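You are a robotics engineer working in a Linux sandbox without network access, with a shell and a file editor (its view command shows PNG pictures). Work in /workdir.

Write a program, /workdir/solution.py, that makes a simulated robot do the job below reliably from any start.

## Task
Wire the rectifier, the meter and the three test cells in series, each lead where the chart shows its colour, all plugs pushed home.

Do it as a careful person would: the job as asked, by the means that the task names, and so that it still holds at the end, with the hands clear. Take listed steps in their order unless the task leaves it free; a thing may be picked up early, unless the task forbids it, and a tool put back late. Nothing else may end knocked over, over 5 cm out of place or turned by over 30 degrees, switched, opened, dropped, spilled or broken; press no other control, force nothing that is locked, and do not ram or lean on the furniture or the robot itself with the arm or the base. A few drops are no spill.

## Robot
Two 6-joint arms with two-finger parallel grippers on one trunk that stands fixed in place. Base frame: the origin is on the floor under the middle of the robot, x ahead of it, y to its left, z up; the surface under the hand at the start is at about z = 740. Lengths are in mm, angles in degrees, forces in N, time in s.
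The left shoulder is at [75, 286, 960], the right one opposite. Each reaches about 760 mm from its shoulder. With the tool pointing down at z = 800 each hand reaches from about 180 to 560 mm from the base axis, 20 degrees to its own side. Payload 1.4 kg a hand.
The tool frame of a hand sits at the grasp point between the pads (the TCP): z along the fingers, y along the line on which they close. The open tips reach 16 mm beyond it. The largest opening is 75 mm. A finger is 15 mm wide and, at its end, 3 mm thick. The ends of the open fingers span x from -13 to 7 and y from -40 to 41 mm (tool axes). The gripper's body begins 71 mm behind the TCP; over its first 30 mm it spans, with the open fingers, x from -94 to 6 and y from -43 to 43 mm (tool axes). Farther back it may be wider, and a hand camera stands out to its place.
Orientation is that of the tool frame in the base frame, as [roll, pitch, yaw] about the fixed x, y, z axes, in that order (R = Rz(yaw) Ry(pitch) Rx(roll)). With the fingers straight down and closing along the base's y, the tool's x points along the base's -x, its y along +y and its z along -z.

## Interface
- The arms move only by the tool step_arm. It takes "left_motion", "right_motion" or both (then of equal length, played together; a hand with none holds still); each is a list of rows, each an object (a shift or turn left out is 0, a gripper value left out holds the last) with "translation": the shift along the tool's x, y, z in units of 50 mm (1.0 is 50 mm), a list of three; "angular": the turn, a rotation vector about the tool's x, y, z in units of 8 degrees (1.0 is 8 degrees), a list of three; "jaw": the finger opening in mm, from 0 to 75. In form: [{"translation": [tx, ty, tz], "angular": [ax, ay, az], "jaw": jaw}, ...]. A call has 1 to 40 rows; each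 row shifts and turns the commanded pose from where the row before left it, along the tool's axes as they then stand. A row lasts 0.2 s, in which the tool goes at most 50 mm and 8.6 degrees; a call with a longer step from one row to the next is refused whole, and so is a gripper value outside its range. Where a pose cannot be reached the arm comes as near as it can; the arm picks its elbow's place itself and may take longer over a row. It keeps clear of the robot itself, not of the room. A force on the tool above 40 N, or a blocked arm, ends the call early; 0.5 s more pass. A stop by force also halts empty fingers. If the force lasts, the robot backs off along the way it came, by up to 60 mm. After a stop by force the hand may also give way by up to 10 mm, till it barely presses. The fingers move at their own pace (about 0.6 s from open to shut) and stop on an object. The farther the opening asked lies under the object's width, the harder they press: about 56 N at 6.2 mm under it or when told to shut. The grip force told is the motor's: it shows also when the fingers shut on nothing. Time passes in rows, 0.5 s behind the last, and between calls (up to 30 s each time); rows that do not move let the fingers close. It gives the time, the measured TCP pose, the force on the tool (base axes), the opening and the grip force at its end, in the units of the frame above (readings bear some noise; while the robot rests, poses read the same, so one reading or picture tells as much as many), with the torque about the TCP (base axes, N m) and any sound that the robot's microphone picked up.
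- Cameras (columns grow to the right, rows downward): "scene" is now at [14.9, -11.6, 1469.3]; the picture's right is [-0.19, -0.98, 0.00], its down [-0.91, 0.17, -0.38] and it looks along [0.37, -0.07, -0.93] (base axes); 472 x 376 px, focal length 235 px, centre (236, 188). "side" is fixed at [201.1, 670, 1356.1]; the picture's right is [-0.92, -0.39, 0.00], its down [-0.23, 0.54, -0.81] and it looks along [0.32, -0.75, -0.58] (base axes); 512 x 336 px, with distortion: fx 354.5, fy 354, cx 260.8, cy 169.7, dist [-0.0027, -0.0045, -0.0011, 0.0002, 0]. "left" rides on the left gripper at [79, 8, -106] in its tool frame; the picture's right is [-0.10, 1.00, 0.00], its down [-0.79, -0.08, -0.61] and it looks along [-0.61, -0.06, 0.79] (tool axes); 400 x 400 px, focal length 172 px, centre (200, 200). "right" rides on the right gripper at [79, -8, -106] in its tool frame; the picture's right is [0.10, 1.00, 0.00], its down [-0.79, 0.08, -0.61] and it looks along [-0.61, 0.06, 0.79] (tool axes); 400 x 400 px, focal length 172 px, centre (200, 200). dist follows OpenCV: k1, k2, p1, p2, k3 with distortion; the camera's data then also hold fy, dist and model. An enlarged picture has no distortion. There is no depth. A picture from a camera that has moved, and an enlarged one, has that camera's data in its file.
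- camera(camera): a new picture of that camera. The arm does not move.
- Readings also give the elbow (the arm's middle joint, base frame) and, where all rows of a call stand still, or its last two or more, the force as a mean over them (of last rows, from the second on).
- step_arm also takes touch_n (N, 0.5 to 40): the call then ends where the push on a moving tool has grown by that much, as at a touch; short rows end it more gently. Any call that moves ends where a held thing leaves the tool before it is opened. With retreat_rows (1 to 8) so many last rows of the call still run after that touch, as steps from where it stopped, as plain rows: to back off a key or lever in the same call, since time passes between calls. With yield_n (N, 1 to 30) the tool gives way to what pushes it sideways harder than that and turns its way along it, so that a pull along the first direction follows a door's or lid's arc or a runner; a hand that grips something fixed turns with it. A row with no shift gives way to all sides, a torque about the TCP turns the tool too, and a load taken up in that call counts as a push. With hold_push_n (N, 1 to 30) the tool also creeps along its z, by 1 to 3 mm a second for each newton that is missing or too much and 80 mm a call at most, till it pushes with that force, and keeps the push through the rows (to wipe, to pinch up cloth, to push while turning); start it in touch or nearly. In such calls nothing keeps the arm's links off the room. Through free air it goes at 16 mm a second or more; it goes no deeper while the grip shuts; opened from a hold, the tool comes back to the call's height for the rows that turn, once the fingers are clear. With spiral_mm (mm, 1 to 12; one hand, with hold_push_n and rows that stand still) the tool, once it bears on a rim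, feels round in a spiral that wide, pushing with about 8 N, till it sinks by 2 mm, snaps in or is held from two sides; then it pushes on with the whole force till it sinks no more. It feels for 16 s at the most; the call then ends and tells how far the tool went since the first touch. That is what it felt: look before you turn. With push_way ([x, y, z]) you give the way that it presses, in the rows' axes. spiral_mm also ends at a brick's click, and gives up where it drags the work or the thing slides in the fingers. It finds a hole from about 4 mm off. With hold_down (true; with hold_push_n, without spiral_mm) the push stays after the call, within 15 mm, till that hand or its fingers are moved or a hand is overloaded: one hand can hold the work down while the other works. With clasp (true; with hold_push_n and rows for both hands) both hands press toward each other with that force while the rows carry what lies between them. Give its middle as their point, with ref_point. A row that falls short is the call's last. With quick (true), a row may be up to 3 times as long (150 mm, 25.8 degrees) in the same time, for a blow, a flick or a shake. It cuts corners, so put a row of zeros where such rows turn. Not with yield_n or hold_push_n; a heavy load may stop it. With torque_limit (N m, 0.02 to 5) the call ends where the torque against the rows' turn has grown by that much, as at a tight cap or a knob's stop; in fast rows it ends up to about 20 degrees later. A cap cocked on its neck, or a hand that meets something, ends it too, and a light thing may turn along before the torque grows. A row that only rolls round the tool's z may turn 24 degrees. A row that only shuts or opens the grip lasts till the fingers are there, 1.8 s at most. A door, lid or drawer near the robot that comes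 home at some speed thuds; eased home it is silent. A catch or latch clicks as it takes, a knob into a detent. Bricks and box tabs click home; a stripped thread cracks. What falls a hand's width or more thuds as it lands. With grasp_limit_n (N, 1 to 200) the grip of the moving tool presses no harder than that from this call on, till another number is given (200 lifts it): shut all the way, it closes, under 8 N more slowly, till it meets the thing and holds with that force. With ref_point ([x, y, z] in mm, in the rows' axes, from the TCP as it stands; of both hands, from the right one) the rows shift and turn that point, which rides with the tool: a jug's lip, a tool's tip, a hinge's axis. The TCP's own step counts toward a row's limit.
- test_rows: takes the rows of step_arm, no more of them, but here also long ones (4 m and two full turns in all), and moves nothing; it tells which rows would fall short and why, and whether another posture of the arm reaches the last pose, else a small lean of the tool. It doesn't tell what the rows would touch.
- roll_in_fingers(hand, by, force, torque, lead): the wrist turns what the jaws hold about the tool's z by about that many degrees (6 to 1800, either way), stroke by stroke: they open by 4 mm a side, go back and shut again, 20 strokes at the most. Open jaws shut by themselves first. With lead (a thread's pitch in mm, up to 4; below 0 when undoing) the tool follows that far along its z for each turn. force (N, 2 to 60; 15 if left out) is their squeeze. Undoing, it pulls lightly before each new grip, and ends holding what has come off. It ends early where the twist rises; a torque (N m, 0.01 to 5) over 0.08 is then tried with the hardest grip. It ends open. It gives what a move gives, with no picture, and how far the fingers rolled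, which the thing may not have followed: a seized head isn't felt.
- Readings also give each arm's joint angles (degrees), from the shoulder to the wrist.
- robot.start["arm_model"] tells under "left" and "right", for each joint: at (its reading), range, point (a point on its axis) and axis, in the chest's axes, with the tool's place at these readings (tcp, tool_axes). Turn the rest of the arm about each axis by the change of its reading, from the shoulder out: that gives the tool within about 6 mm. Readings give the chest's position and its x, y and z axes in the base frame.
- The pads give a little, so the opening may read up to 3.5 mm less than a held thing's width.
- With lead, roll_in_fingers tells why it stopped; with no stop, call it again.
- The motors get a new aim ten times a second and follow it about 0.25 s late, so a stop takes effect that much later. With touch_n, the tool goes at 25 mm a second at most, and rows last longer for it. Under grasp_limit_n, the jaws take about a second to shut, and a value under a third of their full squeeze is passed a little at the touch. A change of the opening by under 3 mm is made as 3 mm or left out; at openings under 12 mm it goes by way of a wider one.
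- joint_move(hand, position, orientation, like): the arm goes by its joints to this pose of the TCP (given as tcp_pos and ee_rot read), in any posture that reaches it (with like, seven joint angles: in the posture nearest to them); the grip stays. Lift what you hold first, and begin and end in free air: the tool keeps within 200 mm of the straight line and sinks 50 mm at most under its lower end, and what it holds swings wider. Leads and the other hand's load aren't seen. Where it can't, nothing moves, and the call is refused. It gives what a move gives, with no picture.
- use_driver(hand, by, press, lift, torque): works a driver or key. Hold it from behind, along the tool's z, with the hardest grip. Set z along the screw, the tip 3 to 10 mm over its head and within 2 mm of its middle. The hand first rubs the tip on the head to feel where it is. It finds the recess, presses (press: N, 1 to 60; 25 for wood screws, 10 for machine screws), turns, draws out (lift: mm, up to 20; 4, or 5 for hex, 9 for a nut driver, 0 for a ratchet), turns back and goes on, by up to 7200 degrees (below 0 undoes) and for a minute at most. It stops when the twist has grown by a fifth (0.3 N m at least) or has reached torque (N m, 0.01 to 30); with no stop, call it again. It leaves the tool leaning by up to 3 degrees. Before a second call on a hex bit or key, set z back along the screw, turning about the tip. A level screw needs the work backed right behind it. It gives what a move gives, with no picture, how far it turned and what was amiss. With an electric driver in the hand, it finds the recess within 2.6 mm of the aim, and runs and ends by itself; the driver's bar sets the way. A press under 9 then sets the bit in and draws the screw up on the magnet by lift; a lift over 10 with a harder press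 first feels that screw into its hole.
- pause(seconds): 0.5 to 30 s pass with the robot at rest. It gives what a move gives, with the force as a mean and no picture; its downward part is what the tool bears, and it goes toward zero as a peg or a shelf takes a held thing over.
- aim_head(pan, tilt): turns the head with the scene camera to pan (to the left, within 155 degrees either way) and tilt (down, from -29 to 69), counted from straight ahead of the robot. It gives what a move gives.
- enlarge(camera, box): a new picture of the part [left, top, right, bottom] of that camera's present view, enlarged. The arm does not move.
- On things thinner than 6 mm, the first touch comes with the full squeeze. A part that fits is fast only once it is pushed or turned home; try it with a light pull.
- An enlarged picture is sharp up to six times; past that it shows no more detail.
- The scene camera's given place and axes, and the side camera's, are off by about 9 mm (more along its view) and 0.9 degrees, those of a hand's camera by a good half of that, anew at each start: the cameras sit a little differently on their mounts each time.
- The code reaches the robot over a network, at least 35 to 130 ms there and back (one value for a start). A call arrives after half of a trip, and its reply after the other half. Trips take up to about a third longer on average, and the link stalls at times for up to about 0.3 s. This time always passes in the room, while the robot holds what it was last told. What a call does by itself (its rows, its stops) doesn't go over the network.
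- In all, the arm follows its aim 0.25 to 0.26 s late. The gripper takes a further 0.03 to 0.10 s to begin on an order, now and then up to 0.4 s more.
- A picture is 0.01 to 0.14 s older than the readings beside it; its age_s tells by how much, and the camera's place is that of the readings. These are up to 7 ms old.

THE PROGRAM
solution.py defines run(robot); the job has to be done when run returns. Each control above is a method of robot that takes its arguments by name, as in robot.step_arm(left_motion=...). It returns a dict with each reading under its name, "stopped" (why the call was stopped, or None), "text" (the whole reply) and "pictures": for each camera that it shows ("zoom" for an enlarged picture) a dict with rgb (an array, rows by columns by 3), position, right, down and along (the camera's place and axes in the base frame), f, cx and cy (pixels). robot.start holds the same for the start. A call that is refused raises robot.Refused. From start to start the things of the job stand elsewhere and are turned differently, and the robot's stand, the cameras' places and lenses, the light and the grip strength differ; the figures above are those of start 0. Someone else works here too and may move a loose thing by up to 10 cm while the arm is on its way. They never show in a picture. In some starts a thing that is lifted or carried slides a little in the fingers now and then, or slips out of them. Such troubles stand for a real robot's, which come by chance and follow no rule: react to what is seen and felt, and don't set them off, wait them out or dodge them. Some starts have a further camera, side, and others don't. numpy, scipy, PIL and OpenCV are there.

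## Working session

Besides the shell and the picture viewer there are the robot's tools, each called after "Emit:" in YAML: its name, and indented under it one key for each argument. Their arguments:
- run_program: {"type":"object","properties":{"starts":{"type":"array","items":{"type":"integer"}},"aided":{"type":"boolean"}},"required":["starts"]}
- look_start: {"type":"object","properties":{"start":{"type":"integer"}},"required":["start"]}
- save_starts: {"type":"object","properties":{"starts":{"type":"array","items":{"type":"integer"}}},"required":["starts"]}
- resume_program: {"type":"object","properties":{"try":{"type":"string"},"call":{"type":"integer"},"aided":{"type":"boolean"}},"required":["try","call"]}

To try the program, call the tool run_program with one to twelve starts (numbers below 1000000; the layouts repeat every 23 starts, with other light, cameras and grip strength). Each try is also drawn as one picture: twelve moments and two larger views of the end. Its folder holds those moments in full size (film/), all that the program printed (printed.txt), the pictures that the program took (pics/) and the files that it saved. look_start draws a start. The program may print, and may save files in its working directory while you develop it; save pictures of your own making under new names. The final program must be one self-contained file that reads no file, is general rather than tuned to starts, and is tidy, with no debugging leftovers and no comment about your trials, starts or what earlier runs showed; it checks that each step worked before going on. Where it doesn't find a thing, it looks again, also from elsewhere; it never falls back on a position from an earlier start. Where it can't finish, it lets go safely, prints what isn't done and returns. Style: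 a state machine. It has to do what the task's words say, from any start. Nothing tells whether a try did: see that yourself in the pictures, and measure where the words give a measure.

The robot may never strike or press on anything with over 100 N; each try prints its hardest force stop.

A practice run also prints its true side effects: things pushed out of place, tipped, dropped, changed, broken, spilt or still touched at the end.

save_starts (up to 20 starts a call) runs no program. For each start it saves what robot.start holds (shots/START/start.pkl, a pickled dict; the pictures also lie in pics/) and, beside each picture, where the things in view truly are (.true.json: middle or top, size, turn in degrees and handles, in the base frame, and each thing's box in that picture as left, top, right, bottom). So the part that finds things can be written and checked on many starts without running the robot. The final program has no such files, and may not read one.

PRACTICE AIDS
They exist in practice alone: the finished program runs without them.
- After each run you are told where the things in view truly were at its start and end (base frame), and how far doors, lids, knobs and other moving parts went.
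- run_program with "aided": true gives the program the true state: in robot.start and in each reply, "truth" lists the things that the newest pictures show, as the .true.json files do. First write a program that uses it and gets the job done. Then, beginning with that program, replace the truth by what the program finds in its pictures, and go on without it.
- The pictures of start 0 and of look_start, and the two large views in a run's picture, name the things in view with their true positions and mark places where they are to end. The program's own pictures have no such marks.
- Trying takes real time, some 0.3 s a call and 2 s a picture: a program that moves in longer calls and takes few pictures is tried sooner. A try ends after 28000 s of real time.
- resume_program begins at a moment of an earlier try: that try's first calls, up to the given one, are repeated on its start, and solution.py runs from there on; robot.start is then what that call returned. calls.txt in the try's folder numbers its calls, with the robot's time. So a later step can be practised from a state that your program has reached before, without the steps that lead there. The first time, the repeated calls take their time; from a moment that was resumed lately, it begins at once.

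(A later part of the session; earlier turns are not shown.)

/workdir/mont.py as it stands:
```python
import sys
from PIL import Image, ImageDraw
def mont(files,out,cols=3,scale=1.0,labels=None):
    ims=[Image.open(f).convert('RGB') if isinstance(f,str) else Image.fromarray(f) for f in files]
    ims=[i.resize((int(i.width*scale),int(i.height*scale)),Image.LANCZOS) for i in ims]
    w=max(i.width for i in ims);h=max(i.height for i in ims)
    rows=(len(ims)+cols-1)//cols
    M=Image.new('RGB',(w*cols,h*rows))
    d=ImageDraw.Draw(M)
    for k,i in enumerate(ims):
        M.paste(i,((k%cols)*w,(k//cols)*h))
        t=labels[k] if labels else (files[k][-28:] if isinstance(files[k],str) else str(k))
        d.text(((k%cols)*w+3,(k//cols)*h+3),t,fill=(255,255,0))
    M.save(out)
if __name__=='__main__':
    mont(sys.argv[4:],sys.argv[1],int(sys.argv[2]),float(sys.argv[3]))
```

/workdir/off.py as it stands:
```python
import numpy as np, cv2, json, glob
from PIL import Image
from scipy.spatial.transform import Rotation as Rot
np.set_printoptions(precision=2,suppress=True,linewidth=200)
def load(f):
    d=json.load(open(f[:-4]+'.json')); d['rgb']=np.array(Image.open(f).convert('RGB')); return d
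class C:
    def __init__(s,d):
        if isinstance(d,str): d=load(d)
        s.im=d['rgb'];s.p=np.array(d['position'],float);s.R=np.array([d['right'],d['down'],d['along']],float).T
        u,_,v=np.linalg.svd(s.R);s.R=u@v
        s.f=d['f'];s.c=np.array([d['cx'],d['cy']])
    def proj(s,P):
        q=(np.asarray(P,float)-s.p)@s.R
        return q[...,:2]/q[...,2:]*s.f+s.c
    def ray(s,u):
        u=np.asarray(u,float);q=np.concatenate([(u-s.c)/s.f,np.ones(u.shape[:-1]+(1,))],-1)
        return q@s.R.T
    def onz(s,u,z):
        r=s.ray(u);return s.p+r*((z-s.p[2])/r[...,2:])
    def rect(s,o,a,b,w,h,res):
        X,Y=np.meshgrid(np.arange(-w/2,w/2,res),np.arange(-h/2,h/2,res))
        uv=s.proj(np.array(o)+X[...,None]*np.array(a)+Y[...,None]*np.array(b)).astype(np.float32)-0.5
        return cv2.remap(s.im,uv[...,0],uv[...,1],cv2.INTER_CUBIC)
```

View /workdir/v/a.png

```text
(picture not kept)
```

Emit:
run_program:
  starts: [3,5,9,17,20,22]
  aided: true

```text
start 3: the program ran to its end; ended at 51 s after 60 calls; force stops 0; side effects: none; picture: runs/012_start3/film.png
truly, at the start (base frame, mm): red lead middle [379.0, 87.0, 744.0]; red plug middle [467.0, 110.0, 746.0], turned -102.0 degrees; red plug middle [449.0, 31.0, 746.0], turned -102.0 degrees; yellow lead middle [392.0, 104.0, 743.0]; yellow plug middle [471.0, 146.0, 746.0], turned -89.0 degrees; yellow plug middle [473.0, 66.0, 746.0], turned -88.0 degrees; green lead middle [317.0, -331.0, 743.0]; green plug middle [385.0, -273.0, 746.0], turned -76.0 degrees; green plug middle [404.0, -351.0, 746.0], turned -76.0 degrees; blue lead middle [375.0, -173.0, 743.0]; blue plug middle [460.0, -142.0, 746.0], turned -97.0 degrees; blue plug middle [450.0, -222.0, 746.0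], turned -97.0 degrees; black lead middle [243.0, -67.0, 634.0]; black plug middle [376.0, -386.0, 746.0], turned -104.0 degrees; black plug middle [324.0, 283.0, 746.0], turned -61.0 degrees
truly, at the end (base frame, mm): red lead middle [379.0, 87.0, 744.0]; red plug middle [467.0, 110.0, 746.0], turned -102.0 degrees; red plug middle [449.0, 31.0, 746.0], turned -102.0 degrees; yellow lead middle [392.0, 104.0, 743.0]; yellow plug middle [471.0, 146.0, 746.0], turned -89.0 degrees; yellow plug middle [473.0, 66.0, 746.0], turned -88.0 degrees; green lead middle [317.0, -331.0, 743.0]; green plug middle [385.0, -273.0, 746.0], turned -76.0 degrees; green plug middle [404.0, -351.0, 746.0], turned -76.0 degrees; blue lead middle [375.0, -173.0, 743.0]; blue plug middle [460.0, -142.0, 746.0], turned -97.0 degrees; blue plug middle [450.0, -222.0, 746.0], turned -97.0 degrees; black lead middle [243.0, -67.0, 634.0]; black plug middle [376.0, -386.0, 746.0], turned -104.0 degrees; black plug middle [324.0, 283.0, 746.0], turned -61.0 degrees

start 5: the program ran to its end; ended at 55 s after 60 calls; force stops 0; side effects: none; picture: runs/012_start5/film.png
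truly, at the start (base frame, mm): red lead middle [339.0, -12.0, 743.0]; red plug middle [426.0, 8.0, 746.0], turned -103.0 degrees; red plug middle [408.0, -70.0, 746.0], turned -103.0 degrees; yellow lead middle [373.0, 115.0, 743.0]; yellow plug middle [453.0, 131.0, 746.0], turned -102.0 degrees; yellow plug middle [448.0, 110.0, 746.0], turned -65.0 degrees; green lead middle [382.0, -380.0, 743.0]; green plug middle [468.0, -355.0, 746.0], turned -101.0 degrees; green plug middle [453.0, -434.0, 746.0], turned -101.0 degrees; blue lead middle [340.0, -242.0, 743.0]; blue plug middle [412.0, -189.0, 746.0], turned -80.0 degrees; blue plug middle [426.0, -268.0, 746.0], turned -80.0 degrees; black lead middle [307.0, -129.0, 742.0]; black plug middle [425.0, -497.0, 746.0], turned -95.0 degrees; black plug middle [482.0, 215.0, 746.0], turned -95.0 degrees
truly, at the end (base frame, mm): red lead middle [339.0, -12.0, 743.0]; red plug middle [426.0, 8.0, 746.0], turned -103.0 degrees; red plug middle [408.0, -70.0, 746.0], turned -103.0 degrees; yellow lead middle [373.0, 115.0, 743.0]; yellow plug middle [453.0, 131.0, 746.0], turned -102.0 degrees; yellow plug middle [448.0, 110.0, 746.0], turned -65.0 degrees; green lead middle [382.0, -380.0, 743.0]; green plug middle [468.0, -355.0, 746.0], turned -101.0 degrees; green plug middle [453.0, -434.0, 746.0], turned -101.0 degrees; blue lead middle [340.0, -242.0, 743.0]; blue plug middle [412.0, -189.0, 746.0], turned -80.0 degrees; blue plug middle [426.0, -268.0, 746.0], turned -80.0 degrees; black lead middle [307.0, -129.0, 742.0]; black plug middle [425.0, -497.0, 746.0], turned -95.0 degrees; black plug middle [482.0, 215.0, 746.0], turned -95.0 degrees

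start 9: the program ran to its end; ended at 62 s after 60 calls; force stops 0; side effects: none; picture: runs/012_start9/film.png
truly, at the start (base frame, mm): red lead middle [419.0, 21.0, 743.0]; red plug middle [500.0, 54.0, 746.0], turned -92.0 degrees; red plug middle [498.0, -26.0, 746.0], turned -92.0 degrees; yellow lead middle [396.0, 284.0, 743.0]; yellow plug middle [485.0, 295.0, 746.0], turned -110.0 degrees; yellow plug middle [458.0, 219.0, 746.0], turned -110.0 degrees; green lead middle [391.0, -215.0, 743.0]; green plug middle [474.0, -184.0, 746.0], turned -97.0 degrees; green plug middle [465.0, -264.0, 746.0], turned -97.0 degrees; blue lead middle [314.0, -72.0, 743.0]; blue plug middle [379.0, -15.0, 746.0], turned -79.0 degrees; blue plug middle [404.0, -90.0, 746.0], turned -76.0 degrees; black lead middle [278.0, -7.0, 714.0]; black plug middle [478.0, -337.0, 746.0], turned -85.0 degrees; black plug middle [378.0, 367.0, 746.0], turned -72.0 degrees
truly, at the end (base frame, mm): red lead middle [419.0, 21.0, 743.0]; red plug middle [500.0, 54.0, 746.0], turned -92.0 degrees; red plug middle [498.0, -26.0, 746.0], turned -92.0 degrees; yellow lead middle [396.0, 284.0, 743.0]; yellow plug middle [485.0, 295.0, 746.0], turned -110.0 degrees; yellow plug middle [458.0, 219.0, 746.0], turned -110.0 degrees; green lead middle [391.0, -215.0, 743.0]; green plug middle [474.0, -184.0, 746.0], turned -97.0 degrees; green plug middle [465.0, -264.0, 746.0], turned -97.0 degrees; blue lead middle [314.0, -72.0, 743.0]; blue plug middle [379.0, -15.0, 746.0], turned -79.0 degrees; blue plug middle [404.0, -90.0, 746.0], turned -76.0 degrees; black lead middle [278.0, -7.0, 714.0]; black plug middle [478.0, -337.0, 746.0], turned -85.0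 degrees; black plug middle [378.0, 367.0, 746.0], turned -72.0 degrees

start 17: the program ran to its end; ended at 54 s after 60 calls; force stops 0; side effects: none; picture: runs/012_start17/film.png
truly, at the start (base frame, mm): red lead middle [380.0, -56.0, 743.0]; red plug middle [467.0, -35.0, 746.0], turned -103.0 degrees; red plug middle [449.0, -113.0, 746.0], turned -103.0 degrees; yellow lead middle [334.0, 97.0, 744.0]; yellow plug middle [400.0, 156.0, 746.0], turned -74.0 degrees; yellow plug middle [423.0, 82.0, 746.0], turned -75.0 degrees; green lead middle [395.0, -355.0, 743.0]; green plug middle [484.0, -347.0, 746.0], turned -111.0 degrees; green plug middle [455.0, -421.0, 746.0], turned -111.0 degrees; blue lead middle [345.0, -186.0, 743.0]; blue plug middle [432.0, -166.0, 746.0], turned -105.0 degrees; blue plug middle [413.0, -244.0, 746.0], turned -103.0 degrees; black lead middle [322.0, -162.0, 743.0]; black plug middle [465.0, -526.0, 746.0], turned -91.0 degrees; black plug middle [482.0, 189.0, 746.0], turned -91.0 degrees
truly, at the end (base frame, mm): red lead middle [380.0, -56.0, 743.0]; red plug middle [467.0, -35.0, 746.0], turned -103.0 degrees; red plug middle [449.0, -113.0, 746.0], turned -103.0 degrees; yellow lead middle [334.0, 97.0, 744.0]; yellow plug middle [400.0, 156.0, 746.0], turned -74.0 degrees; yellow plug middle [423.0, 82.0, 746.0], turned -75.0 degrees; green lead middle [395.0, -355.0, 743.0]; green plug middle [484.0, -347.0, 746.0], turned -111.0 degrees; green plug middle [455.0, -421.0, 746.0], turned -111.0 degrees; blue lead middle [345.0, -186.0, 743.0]; blue plug middle [432.0, -166.0, 746.0], turned -105.0 degrees; blue plug middle [413.0, -244.0, 746.0], turned -103.0 degrees; black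 lead middle [322.0, -162.0, 743.0]; black plug middle [465.0, -526.0, 746.0], turned -91.0 degrees; black plug middle [482.0, 189.0, 746.0], turned -91.0 degrees

start 20: the program ran to its end; ended at 53 s after 60 calls; force stops 0; side effects: none; picture: runs/012_start20/film.png
truly, at the start (base frame, mm): red lead middle [378.0, -70.0, 743.0]; red plug middle [468.0, -70.0, 746.0], turned -116.0 degrees; red plug middle [432.0, -141.0, 746.0], turned -116.0 degrees; yellow lead middle [391.0, 19.0, 743.0]; yellow plug middle [473.0, 52.0, 746.0], turned -94.0 degrees; yellow plug middle [468.0, -27.0, 746.0], turned -94.0 degrees; green lead middle [362.0, -408.0, 743.0]; green plug middle [451.0, -415.0, 746.0], turned -121.0 degrees; green plug middle [410.0, -484.0, 746.0], turned -121.0 degrees; blue lead middle [376.0, -302.0, 743.0]; blue plug middle [425.0, -227.0, 746.0], turned -60.0 degrees; blue plug middle [465.0, -296.0, 746.0], turned -60.0 degrees; black lead middle [315.0, -165.0, 742.0]; black plug middle [446.0, -528.0, 746.0], turned -92.0 degrees; black plug middle [478.0, 186.0, 746.0], turned -93.0 degrees
truly, at the end (base frame, mm): red lead middle [378.0, -70.0, 743.0]; red plug middle [468.0, -70.0, 746.0], turned -116.0 degrees; red plug middle [432.0, -141.0, 746.0], turned -116.0 degrees; yellow lead middle [391.0, 19.0, 743.0]; yellow plug middle [473.0, 52.0, 746.0], turned -94.0 degrees; yellow plug middle [468.0, -27.0, 746.0], turned -94.0 degrees; green lead middle [362.0, -408.0, 743.0]; green plug middle [451.0, -415.0, 746.0], turned -121.0 degrees; green plug middle [410.0, -484.0, 746.0], turned -121.0 degrees; blue lead middle [376.0, -302.0, 743.0]; blue plug middle [425.0, -227.0, 746.0],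 turned -60.0 degrees; blue plug middle [465.0, -296.0, 746.0], turned -60.0 degrees; black lead middle [315.0, -165.0, 742.0]; black plug middle [446.0, -528.0, 746.0], turned -92.0 degrees; black plug middle [478.0, 186.0, 746.0], turned -93.0 degrees

start 22: the program ran to its end; ended at 56 s after 60 calls; force stops 0; side effects: none; picture: runs/012_start22/film.png
truly, at the start (base frame, mm): red lead middle [346.0, 41.0, 743.0]; red plug middle [395.0, 116.0, 746.0], turned -60.0 degrees; red plug middle [435.0, 47.0, 746.0], turned -60.0 degrees; yellow lead middle [354.0, 257.0, 743.0]; yellow plug middle [441.0, 277.0, 746.0], turned -103.0 degrees; yellow plug middle [423.0, 199.0, 746.0], turned -103.0 degrees; green lead middle [320.0, -280.0, 743.0]; green plug middle [404.0, -248.0, 746.0], turned -95.0 degrees; green plug middle [396.0, -328.0, 746.0], turned -95.0 degrees; blue lead middle [246.0, -95.0, 746.0]; blue plug middle [314.0, -33.0, 746.0], turned -72.0 degrees; blue plug middle [332.0, -110.0, 746.0], turned -72.0 degrees; black lead middle [279.0, -44.0, 742.0]; black plug middle [444.0, -393.0, 746.0], turned -87.0 degrees; black plug middle [407.0, 321.0, 746.0], turned -87.0 degrees
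truly, at the end (base frame, mm): red lead middle [346.0, 41.0, 743.0]; red plug middle [395.0, 116.0, 746.0], turned -60.0 degrees; red plug middle [435.0, 47.0, 746.0], turned -60.0 degrees; yellow lead middle [354.0, 257.0, 743.0]; yellow plug middle [441.0, 277.0, 746.0], turned -103.0 degrees; yellow plug middle [423.0, 199.0, 746.0], turned -103.0 degrees; green lead middle [320.0, -280.0, 743.0]; green plug middle [404.0, -248.0, 746.0], turned -95.0 degrees; green plug middle [396.0, -328.0, 746.0], turned -95.0 degrees; blue lead middle [246.0, -95.0, 746.0]; blue plug middle [314.0, -33.0, 746.0], turned -72.0 degrees; blue plug middle [332.0, -110.0, 746.0], turned -72.0 degrees; black lead middle [279.0, -44.0, 742.0]; black plug middle [444.0, -393.0, 746.0], turned -87.0 degrees; black plug middle [407.0, 321.0, 746.0], turned -87.0 degrees
```

```bash
cd /workdir; python3 - <<'E'
from off import *
from mont import mont
import pickle
ims=[]
for s in(3,5,9,17,20,22):
    log,m,T=pickle.load(open(f'runs/012_start{s}/log.pkl','rb'))
    ims+=[log[i][3]['rgb'] for i in(1,2,3,4)]
mont(ims,'v/a.png',4,0.9)
ims=[]
for s in(3,5,9,17,20,22):
    log,m,T=pickle.load(open(f'runs/012_start{s}/log.pkl','rb'))
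    ims+=[log[i][3]['rgb'] for i in(6,8,9,13,18,21,22,24)]
mont(ims,'v/b.png',8,0.6)
E
```

```text
(no output)
```

View /workdir/v/a.png

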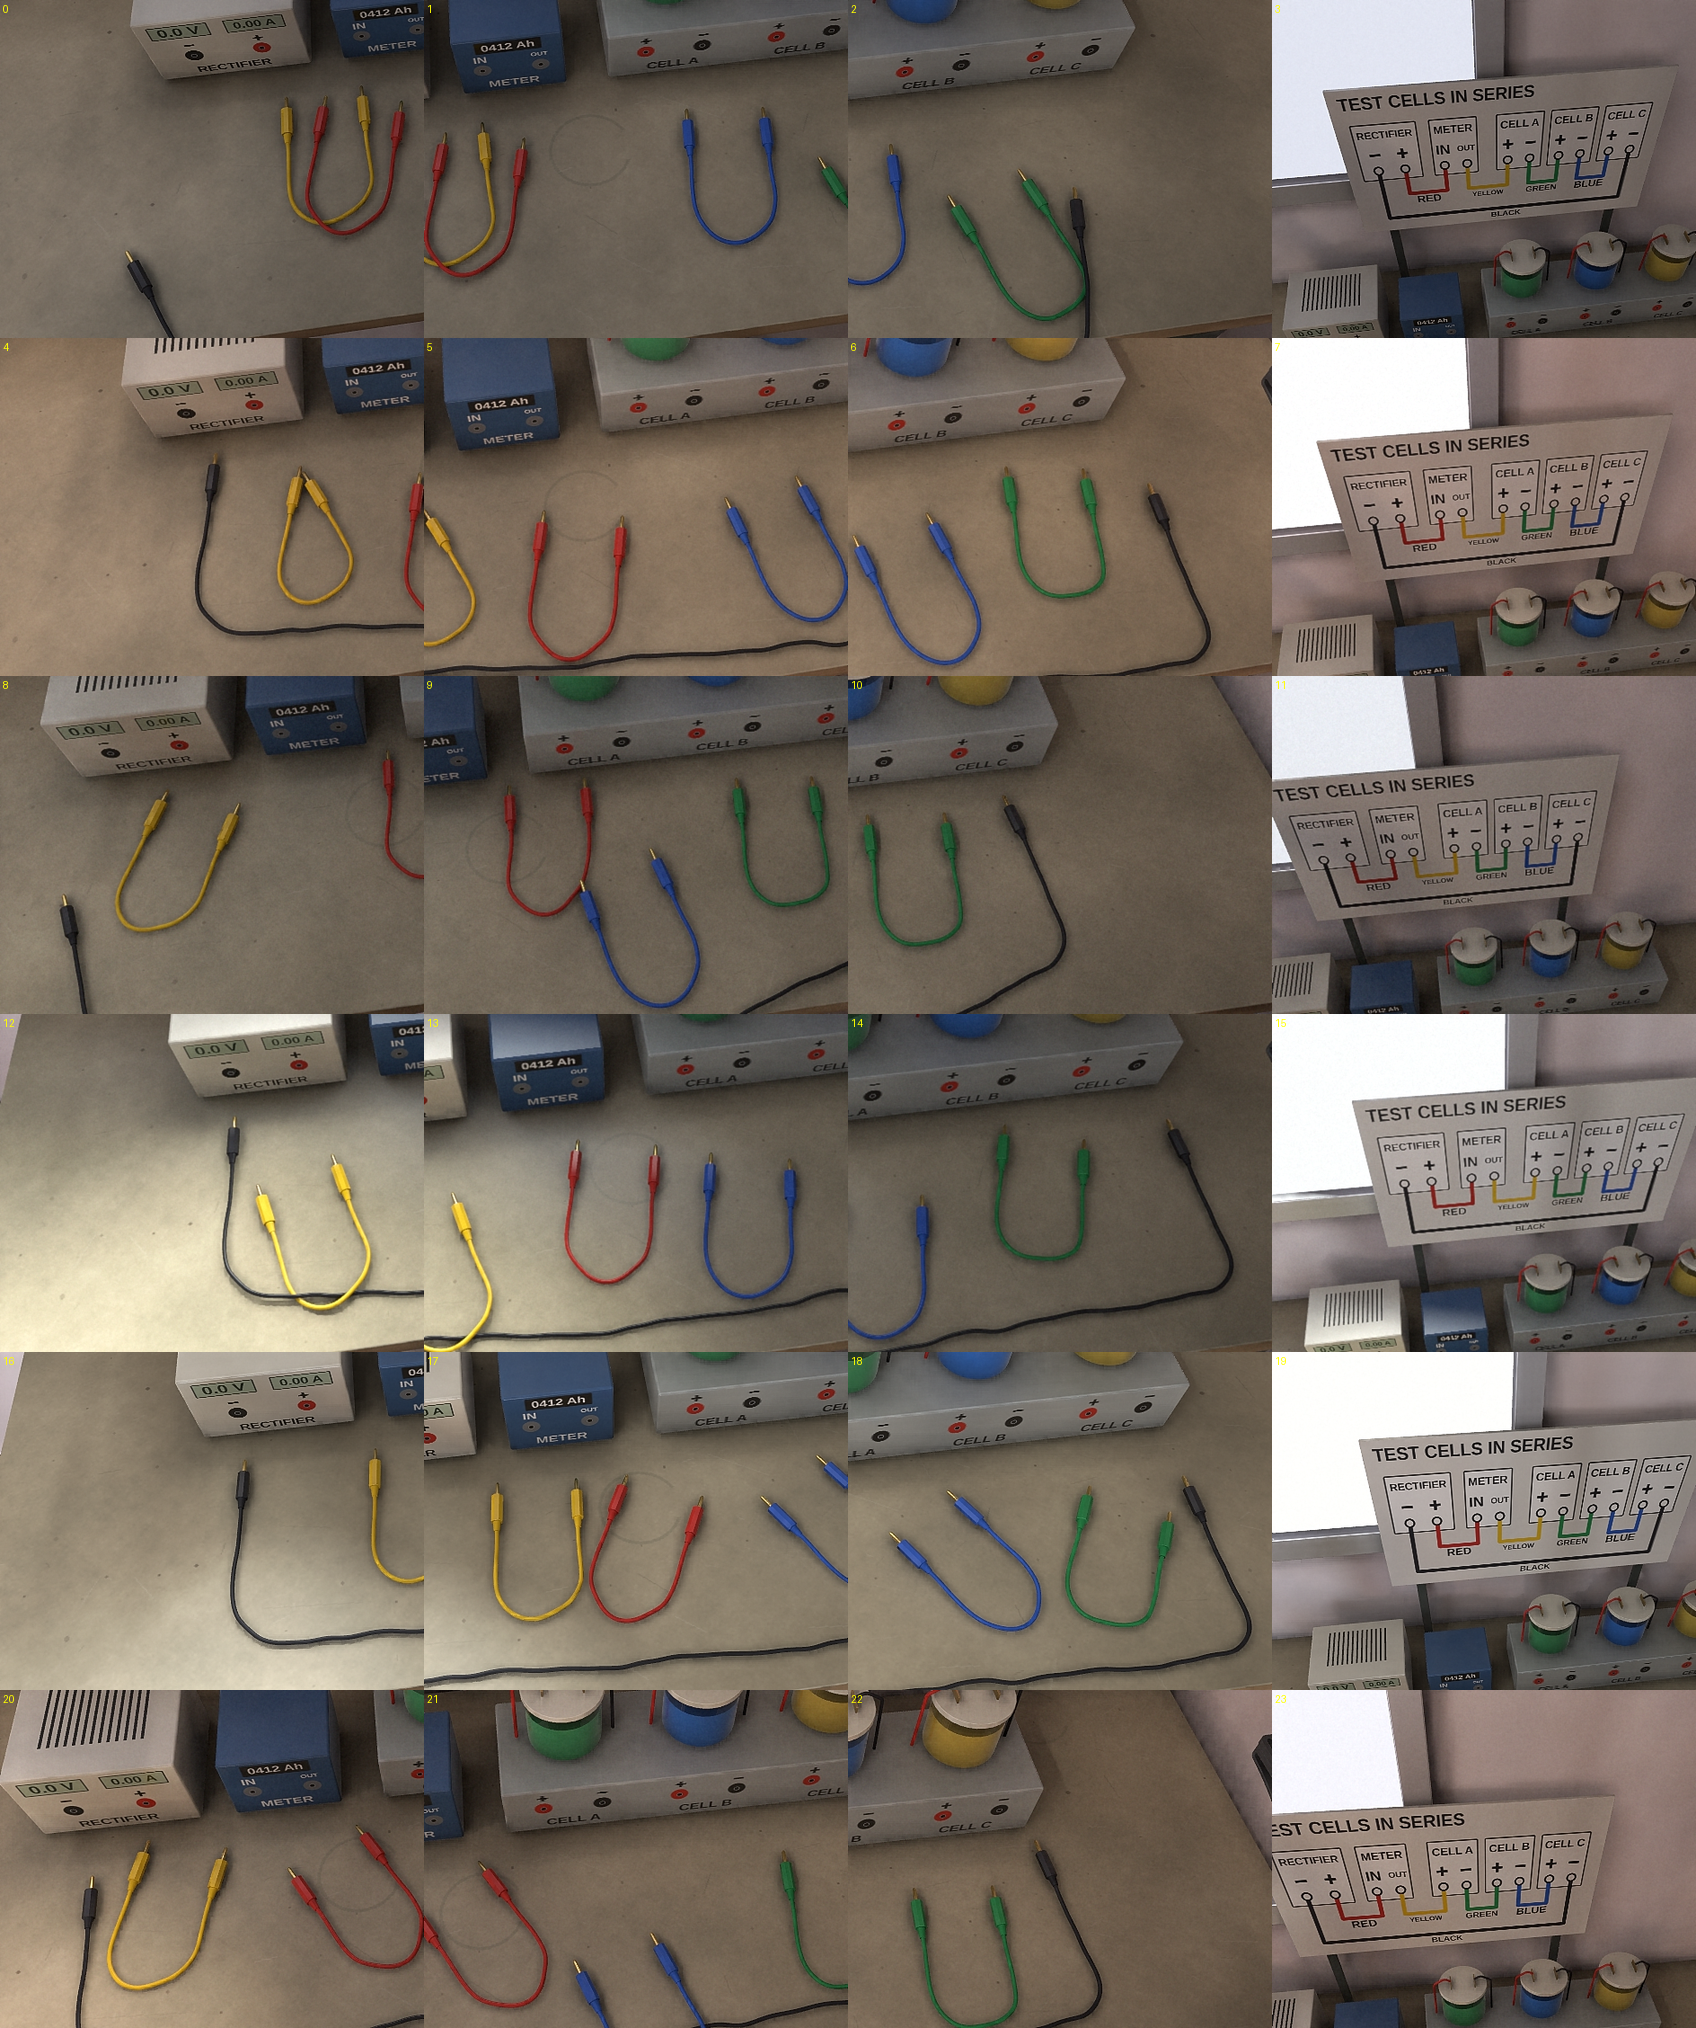

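View /workdir/v/b.png

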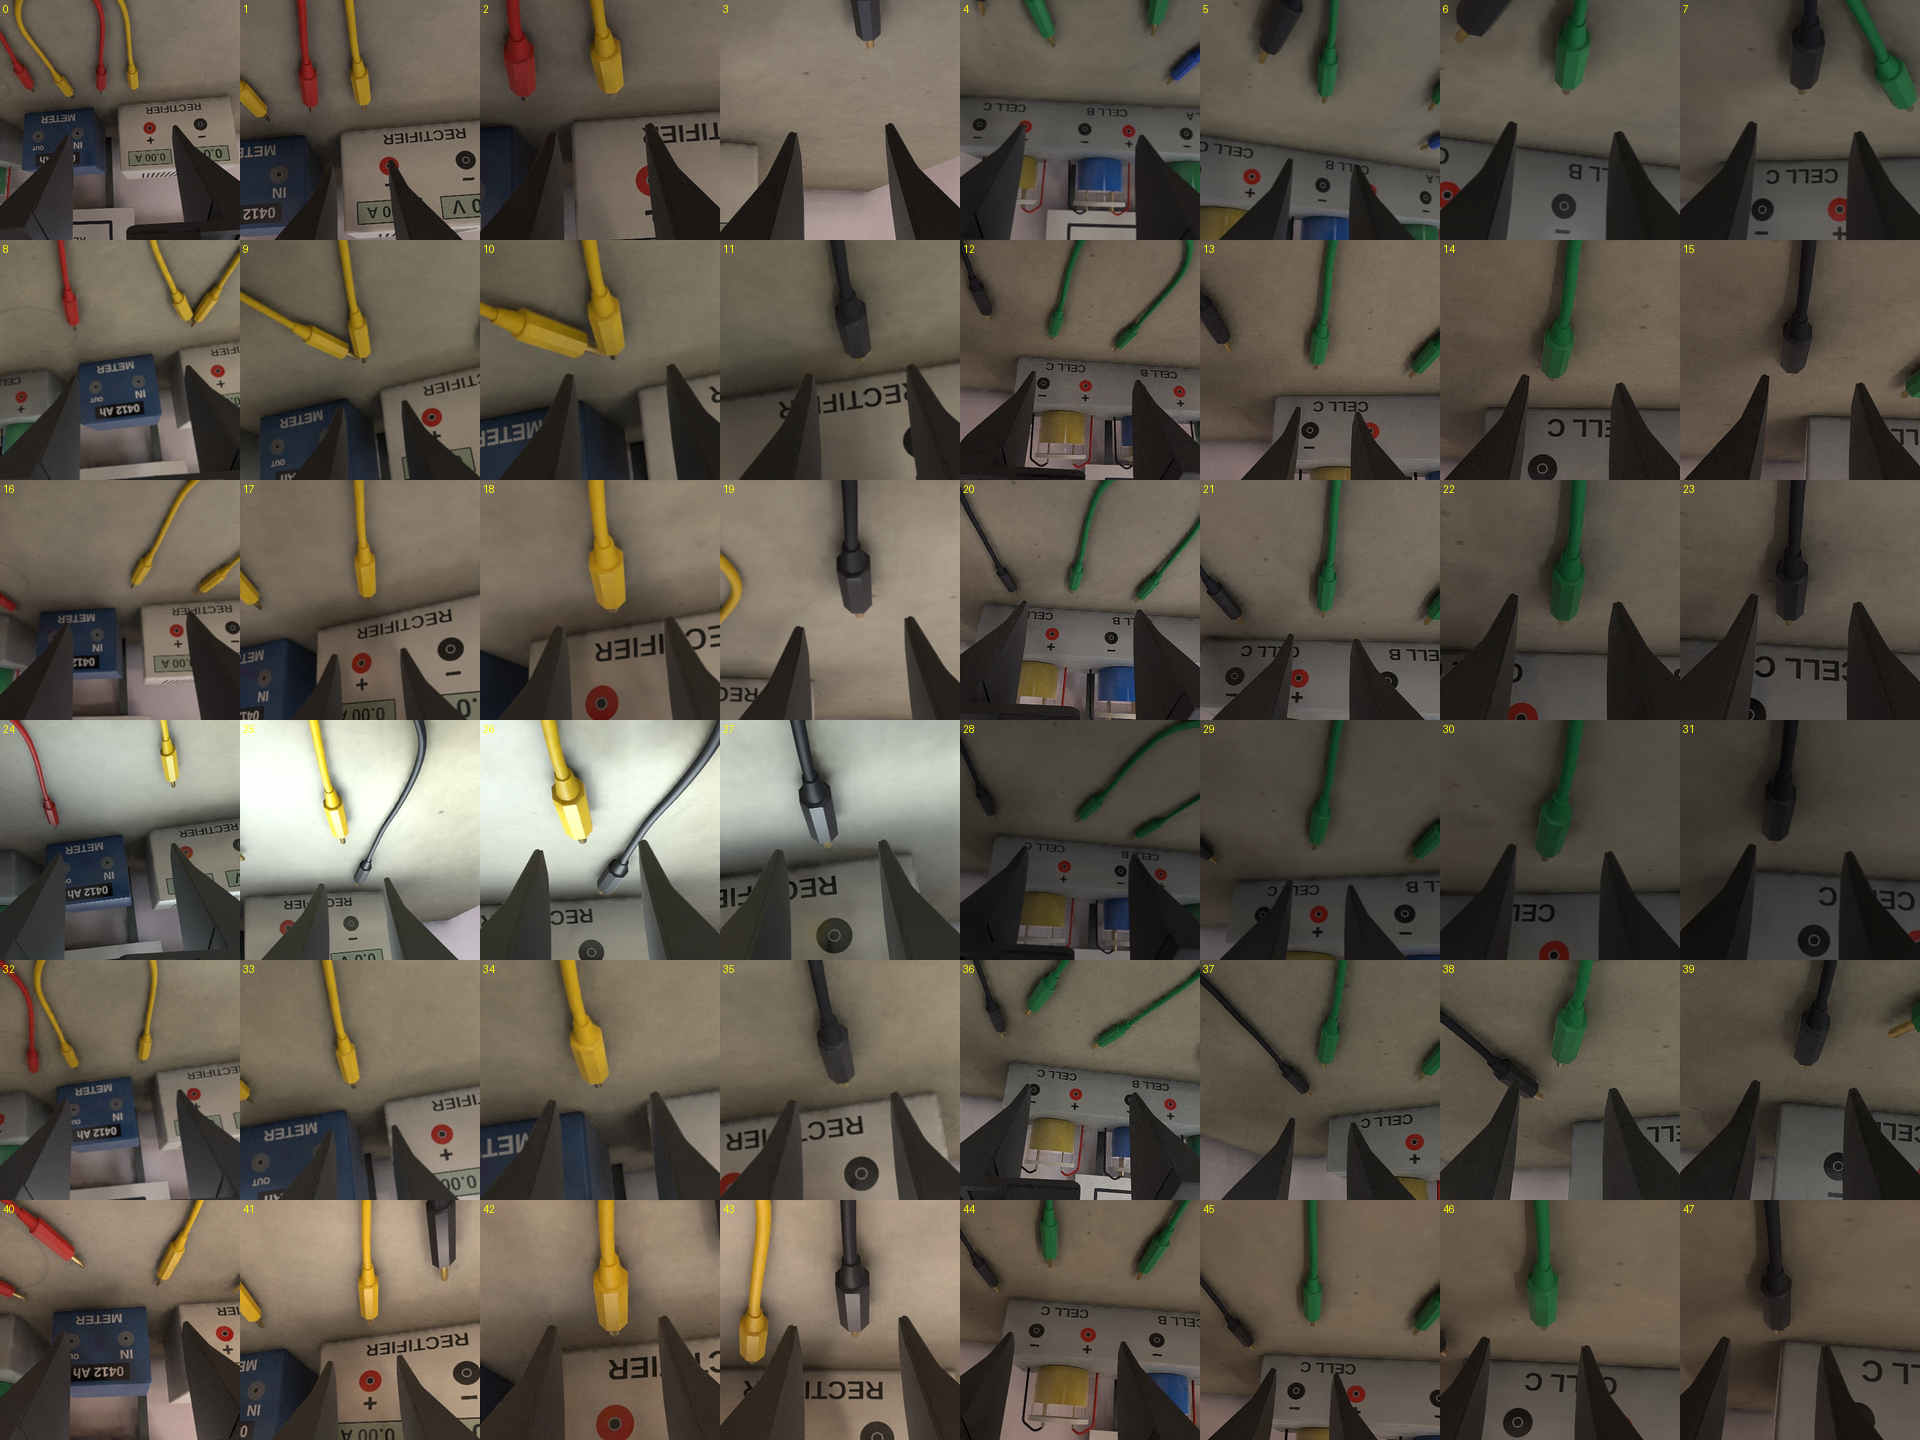

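```bash
cd /workdir && ls && cat base.py && cat kin.py && cat off.py && cat mont.py
```

```text
base.py
kin.py
mont.py
off.py
pics
runs
shots
solution.py
start0
v
import numpy as np, cv2, time, json, pickle
from scipy.spatial.transform import Rotation as Rot
np.set_printoptions(precision=1,suppress=True,linewidth=200)
def rpy(a): return Rot.from_euler('xyz',a,degrees=True).as_matrix()
def toolR(yaw,tilt):
    return Rot.from_euler('z',yaw,degrees=True).as_matrix()@Rot.from_euler('y',-tilt,degrees=True).as_matrix()@np.diag([-1.,1,-1])
class Arm:
    def __init__(s,robot,name):
        s.robot=robot;s.n=name;s.r=robot.start
        s.p,s.R=s.meas()
    def meas(s):
        return np.array(s.r[s.n+'_tcp_pos']),rpy(s.r[s.n+'_ee_rot'])
    def rows(s,p,R,step=30,jaw=None):
        p=np.array(p,float)
        rv=Rot.from_matrix(s.R.T@R).as_rotvec()
        n=int(max(1,np.ceil(np.linalg.norm(p-s.p)/step),np.ceil(np.degrees(np.linalg.norm(rv))/7)))
        out=[];Rk=s.R
        for k in range(n):
            row={'translation':list(Rk.T@(p-s.p)/n/50),'angular':list(np.degrees(rv)/n/8)}
            if jaw is not None: row['jaw']=jaw
            out.append(row);Rk=Rk@Rot.from_rotvec(rv/n).as_matrix()
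        return out
    def go(s,p,R=None,step=30,jaw=None,**kw):
        R=s.R if R is None else R
        t=time.time()
        s.r=s.robot.step_arm(**{s.n+'_motion':s.rows(p,R,step,jaw)},**kw)
        s.p=np.array(p,float);s.R=R
        s.show(time.time()-t)
        return s.r
    def show(s,t=0):
        mp,mR=s.meas()
        print(s.n,'t',s.r['time'],'cmd',s.p,'err',mp-s.p,'rerr',np.degrees(Rot.from_matrix(mR@s.R.T).as_rotvec()),'F',s.r[s.n+'_ft_force'],'w',s.r[s.n+'_gripper_width'],s.r[s.n+'_finger_force'],'J',s.r[s.n+'_joint angles'],'stop',s.r['stopped'],list(s.r.get('pictures',{})),'%.1fs'%t)
def plugs(r,col): return [t for t in r.get('truth',[]) if t['name']==col+' plug']
def still(n,jaw=None): return [dict(translation=[0,0,0],angular=[0,0,0],**({} if jaw is None else {'jaw':jaw})) for _ in range(n)]
import numpy as np
from scipy.spatial.transform import Rotation as Rot
IDX=[0,1,3,4,5,6]
class Kin:
    def __init__(s,m):
        s.q0=np.radians(np.array(m['at'])[IDX]);s.pt=np.array(m['point'])[IDX]+[0,0,960];s.ax=np.array(m['axis'])[IDX];s.ax/=np.linalg.norm(s.ax,axis=1)[:,None]
        s.tcp=np.array(m['tcp'])+[0,0,960];u,_,v=np.linalg.svd(np.array(m['tool_axes']).T);s.R=u@v
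    def fk(s,q):
        R=np.eye(3);t=np.zeros(3);ax=[];pt=[]
        for j in range(6):
            ax.append(R@s.ax[j]);pt.append(R@s.pt[j]+t)
            Q=Rot.from_rotvec(s.ax[j]*(q[j]-s.q0[j])).as_matrix()
            t=t+R@(s.pt[j]-Q@s.pt[j]);R=R@Q
        p=R@s.tcp+t;ax=np.array(ax)
        return p,R@s.R,np.vstack([np.cross(ax,p-np.array(pt)).T,ax.T])
    def ik(s,p,R,q):
        q=q.copy()
        for _ in range(8):
            a,b,J=s.fk(q);q+=np.linalg.solve(J,np.r_[p-a,Rot.from_matrix(R@b.T).as_rotvec()])
        return q
KP=np.array([80,70,80,10.5,10,10.])
LOG=open('log.txt','a',buffering=1) if False else None
import numpy as np
from scipy.spatial.transform import Rotation as Rot
IDX=[0,1,3,4,5,6]
class Kin:
    def __init__(s,m):
        s.q0=np.radians(np.array(m['at'])[IDX]);s.pt=np.array(m['point'])[IDX]+[0,0,960];s.ax=np.array(m['axis'])[IDX];s.ax/=np.linalg.norm(s.ax,axis=1)[:,None]
        s.tcp=np.array(m['tcp'])+[0,0,960];u,_,v=np.linalg.svd(np.array(m['tool_axes']).T);s.R=u@v
    def fk(s,q):
        R=np.eye(3);t=np.zeros(3);ax=[];pt=[]
        for j in range(6):
            ax.append(R@s.ax[j]);pt.append(R@s.pt[j]+t)
            Q=Rot.from_rotvec(s.ax[j]*(q[j]-s.q0[j])).as_matrix()
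            t=t+R@(s.pt[j]-Q@s.pt[j]);R=R@Q
        p=R@s.tcp+t;ax=np.array(ax)
        return p,R@s.R,np.vstack([np.cross(ax,p-np.array(pt)).T,ax.T])
    def ik(s,p,R,q):
        q=q.copy()
        for _ in range(8):
            a,b,J=s.fk(q);q+=np.linalg.solve(J,np.r_[p-a,Rot.from_matrix(R@b.T).as_rotvec()])
        return q
import numpy as np, cv2, json, glob
from PIL import Image
from scipy.spatial.transform import Rotation as Rot
np.set_printoptions(precision=2,suppress=True,linewidth=200)
def load(f):
    d=json.load(open(f[:-4]+'.json')); d['rgb']=np.array(Image.open(f).convert('RGB')); return d
class C:
    def __init__(s,d):
        if isinstance(d,str): d=load(d)
        s.im=d['rgb'];s.p=np.array(d['position'],float);s.R=np.array([d['right'],d['down'],d['along']],float).T
        u,_,v=np.linalg.svd(s.R);s.R=u@v
        s.f=d['f'];s.c=np.array([d['cx'],d['cy']])
    def proj(s,P):
        q=(np.asarray(P,float)-s.p)@s.R
        return q[...,:2]/q[...,2:]*s.f+s.c
    def ray(s,u):
        u=np.asarray(u,float);q=np.concatenate([(u-s.c)/s.f,np.ones(u.shape[:-1]+(1,))],-1)
        return q@s.R.T
    def onz(s,u,z):
        r=s.ray(u);return s.p+r*((z-s.p[2])/r[...,2:])
    def rect(s,o,a,b,w,h,res):
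        X,Y=np.meshgrid(np.arange(-w/2,w/2,res),np.arange(-h/2,h/2,res))
        uv=s.proj(np.array(o)+X[...,None]*np.array(a)+Y[...,None]*np.array(b)).astype(np.float32)-0.5
        return cv2.remap(s.im,uv[...,0],uv[...,1],cv2.INTER_CUBIC)
import sys
from PIL import Image, ImageDraw
def mont(files,out,cols=3,scale=1.0,labels=None):
    ims=[Image.open(f).convert('RGB') if isinstance(f,str) else Image.fromarray(f) for f in files]
    ims=[i.resize((int(i.width*scale),int(i.height*scale)),Image.LANCZOS) for i in ims]
    w=max(i.width for i in ims);h=max(i.height for i in ims)
    rows=(len(ims)+cols-1)//cols
    M=Image.new('RGB',(w*cols,h*rows))
    d=ImageDraw.Draw(M)
    for k,i in enumerate(ims):
        M.paste(i,((k%cols)*w,(k//cols)*h))
        t=labels[k] if labels else (files[k][-28:] if isinstance(files[k],str) else str(k))
        d.text(((k%cols)*w+3,(k//cols)*h+3),t,fill=(255,255,0))
    M.save(out)
if __name__=='__main__':
    mont(sys.argv[4:],sys.argv[1],int(sys.argv[2]),float(sys.argv[3]))
```

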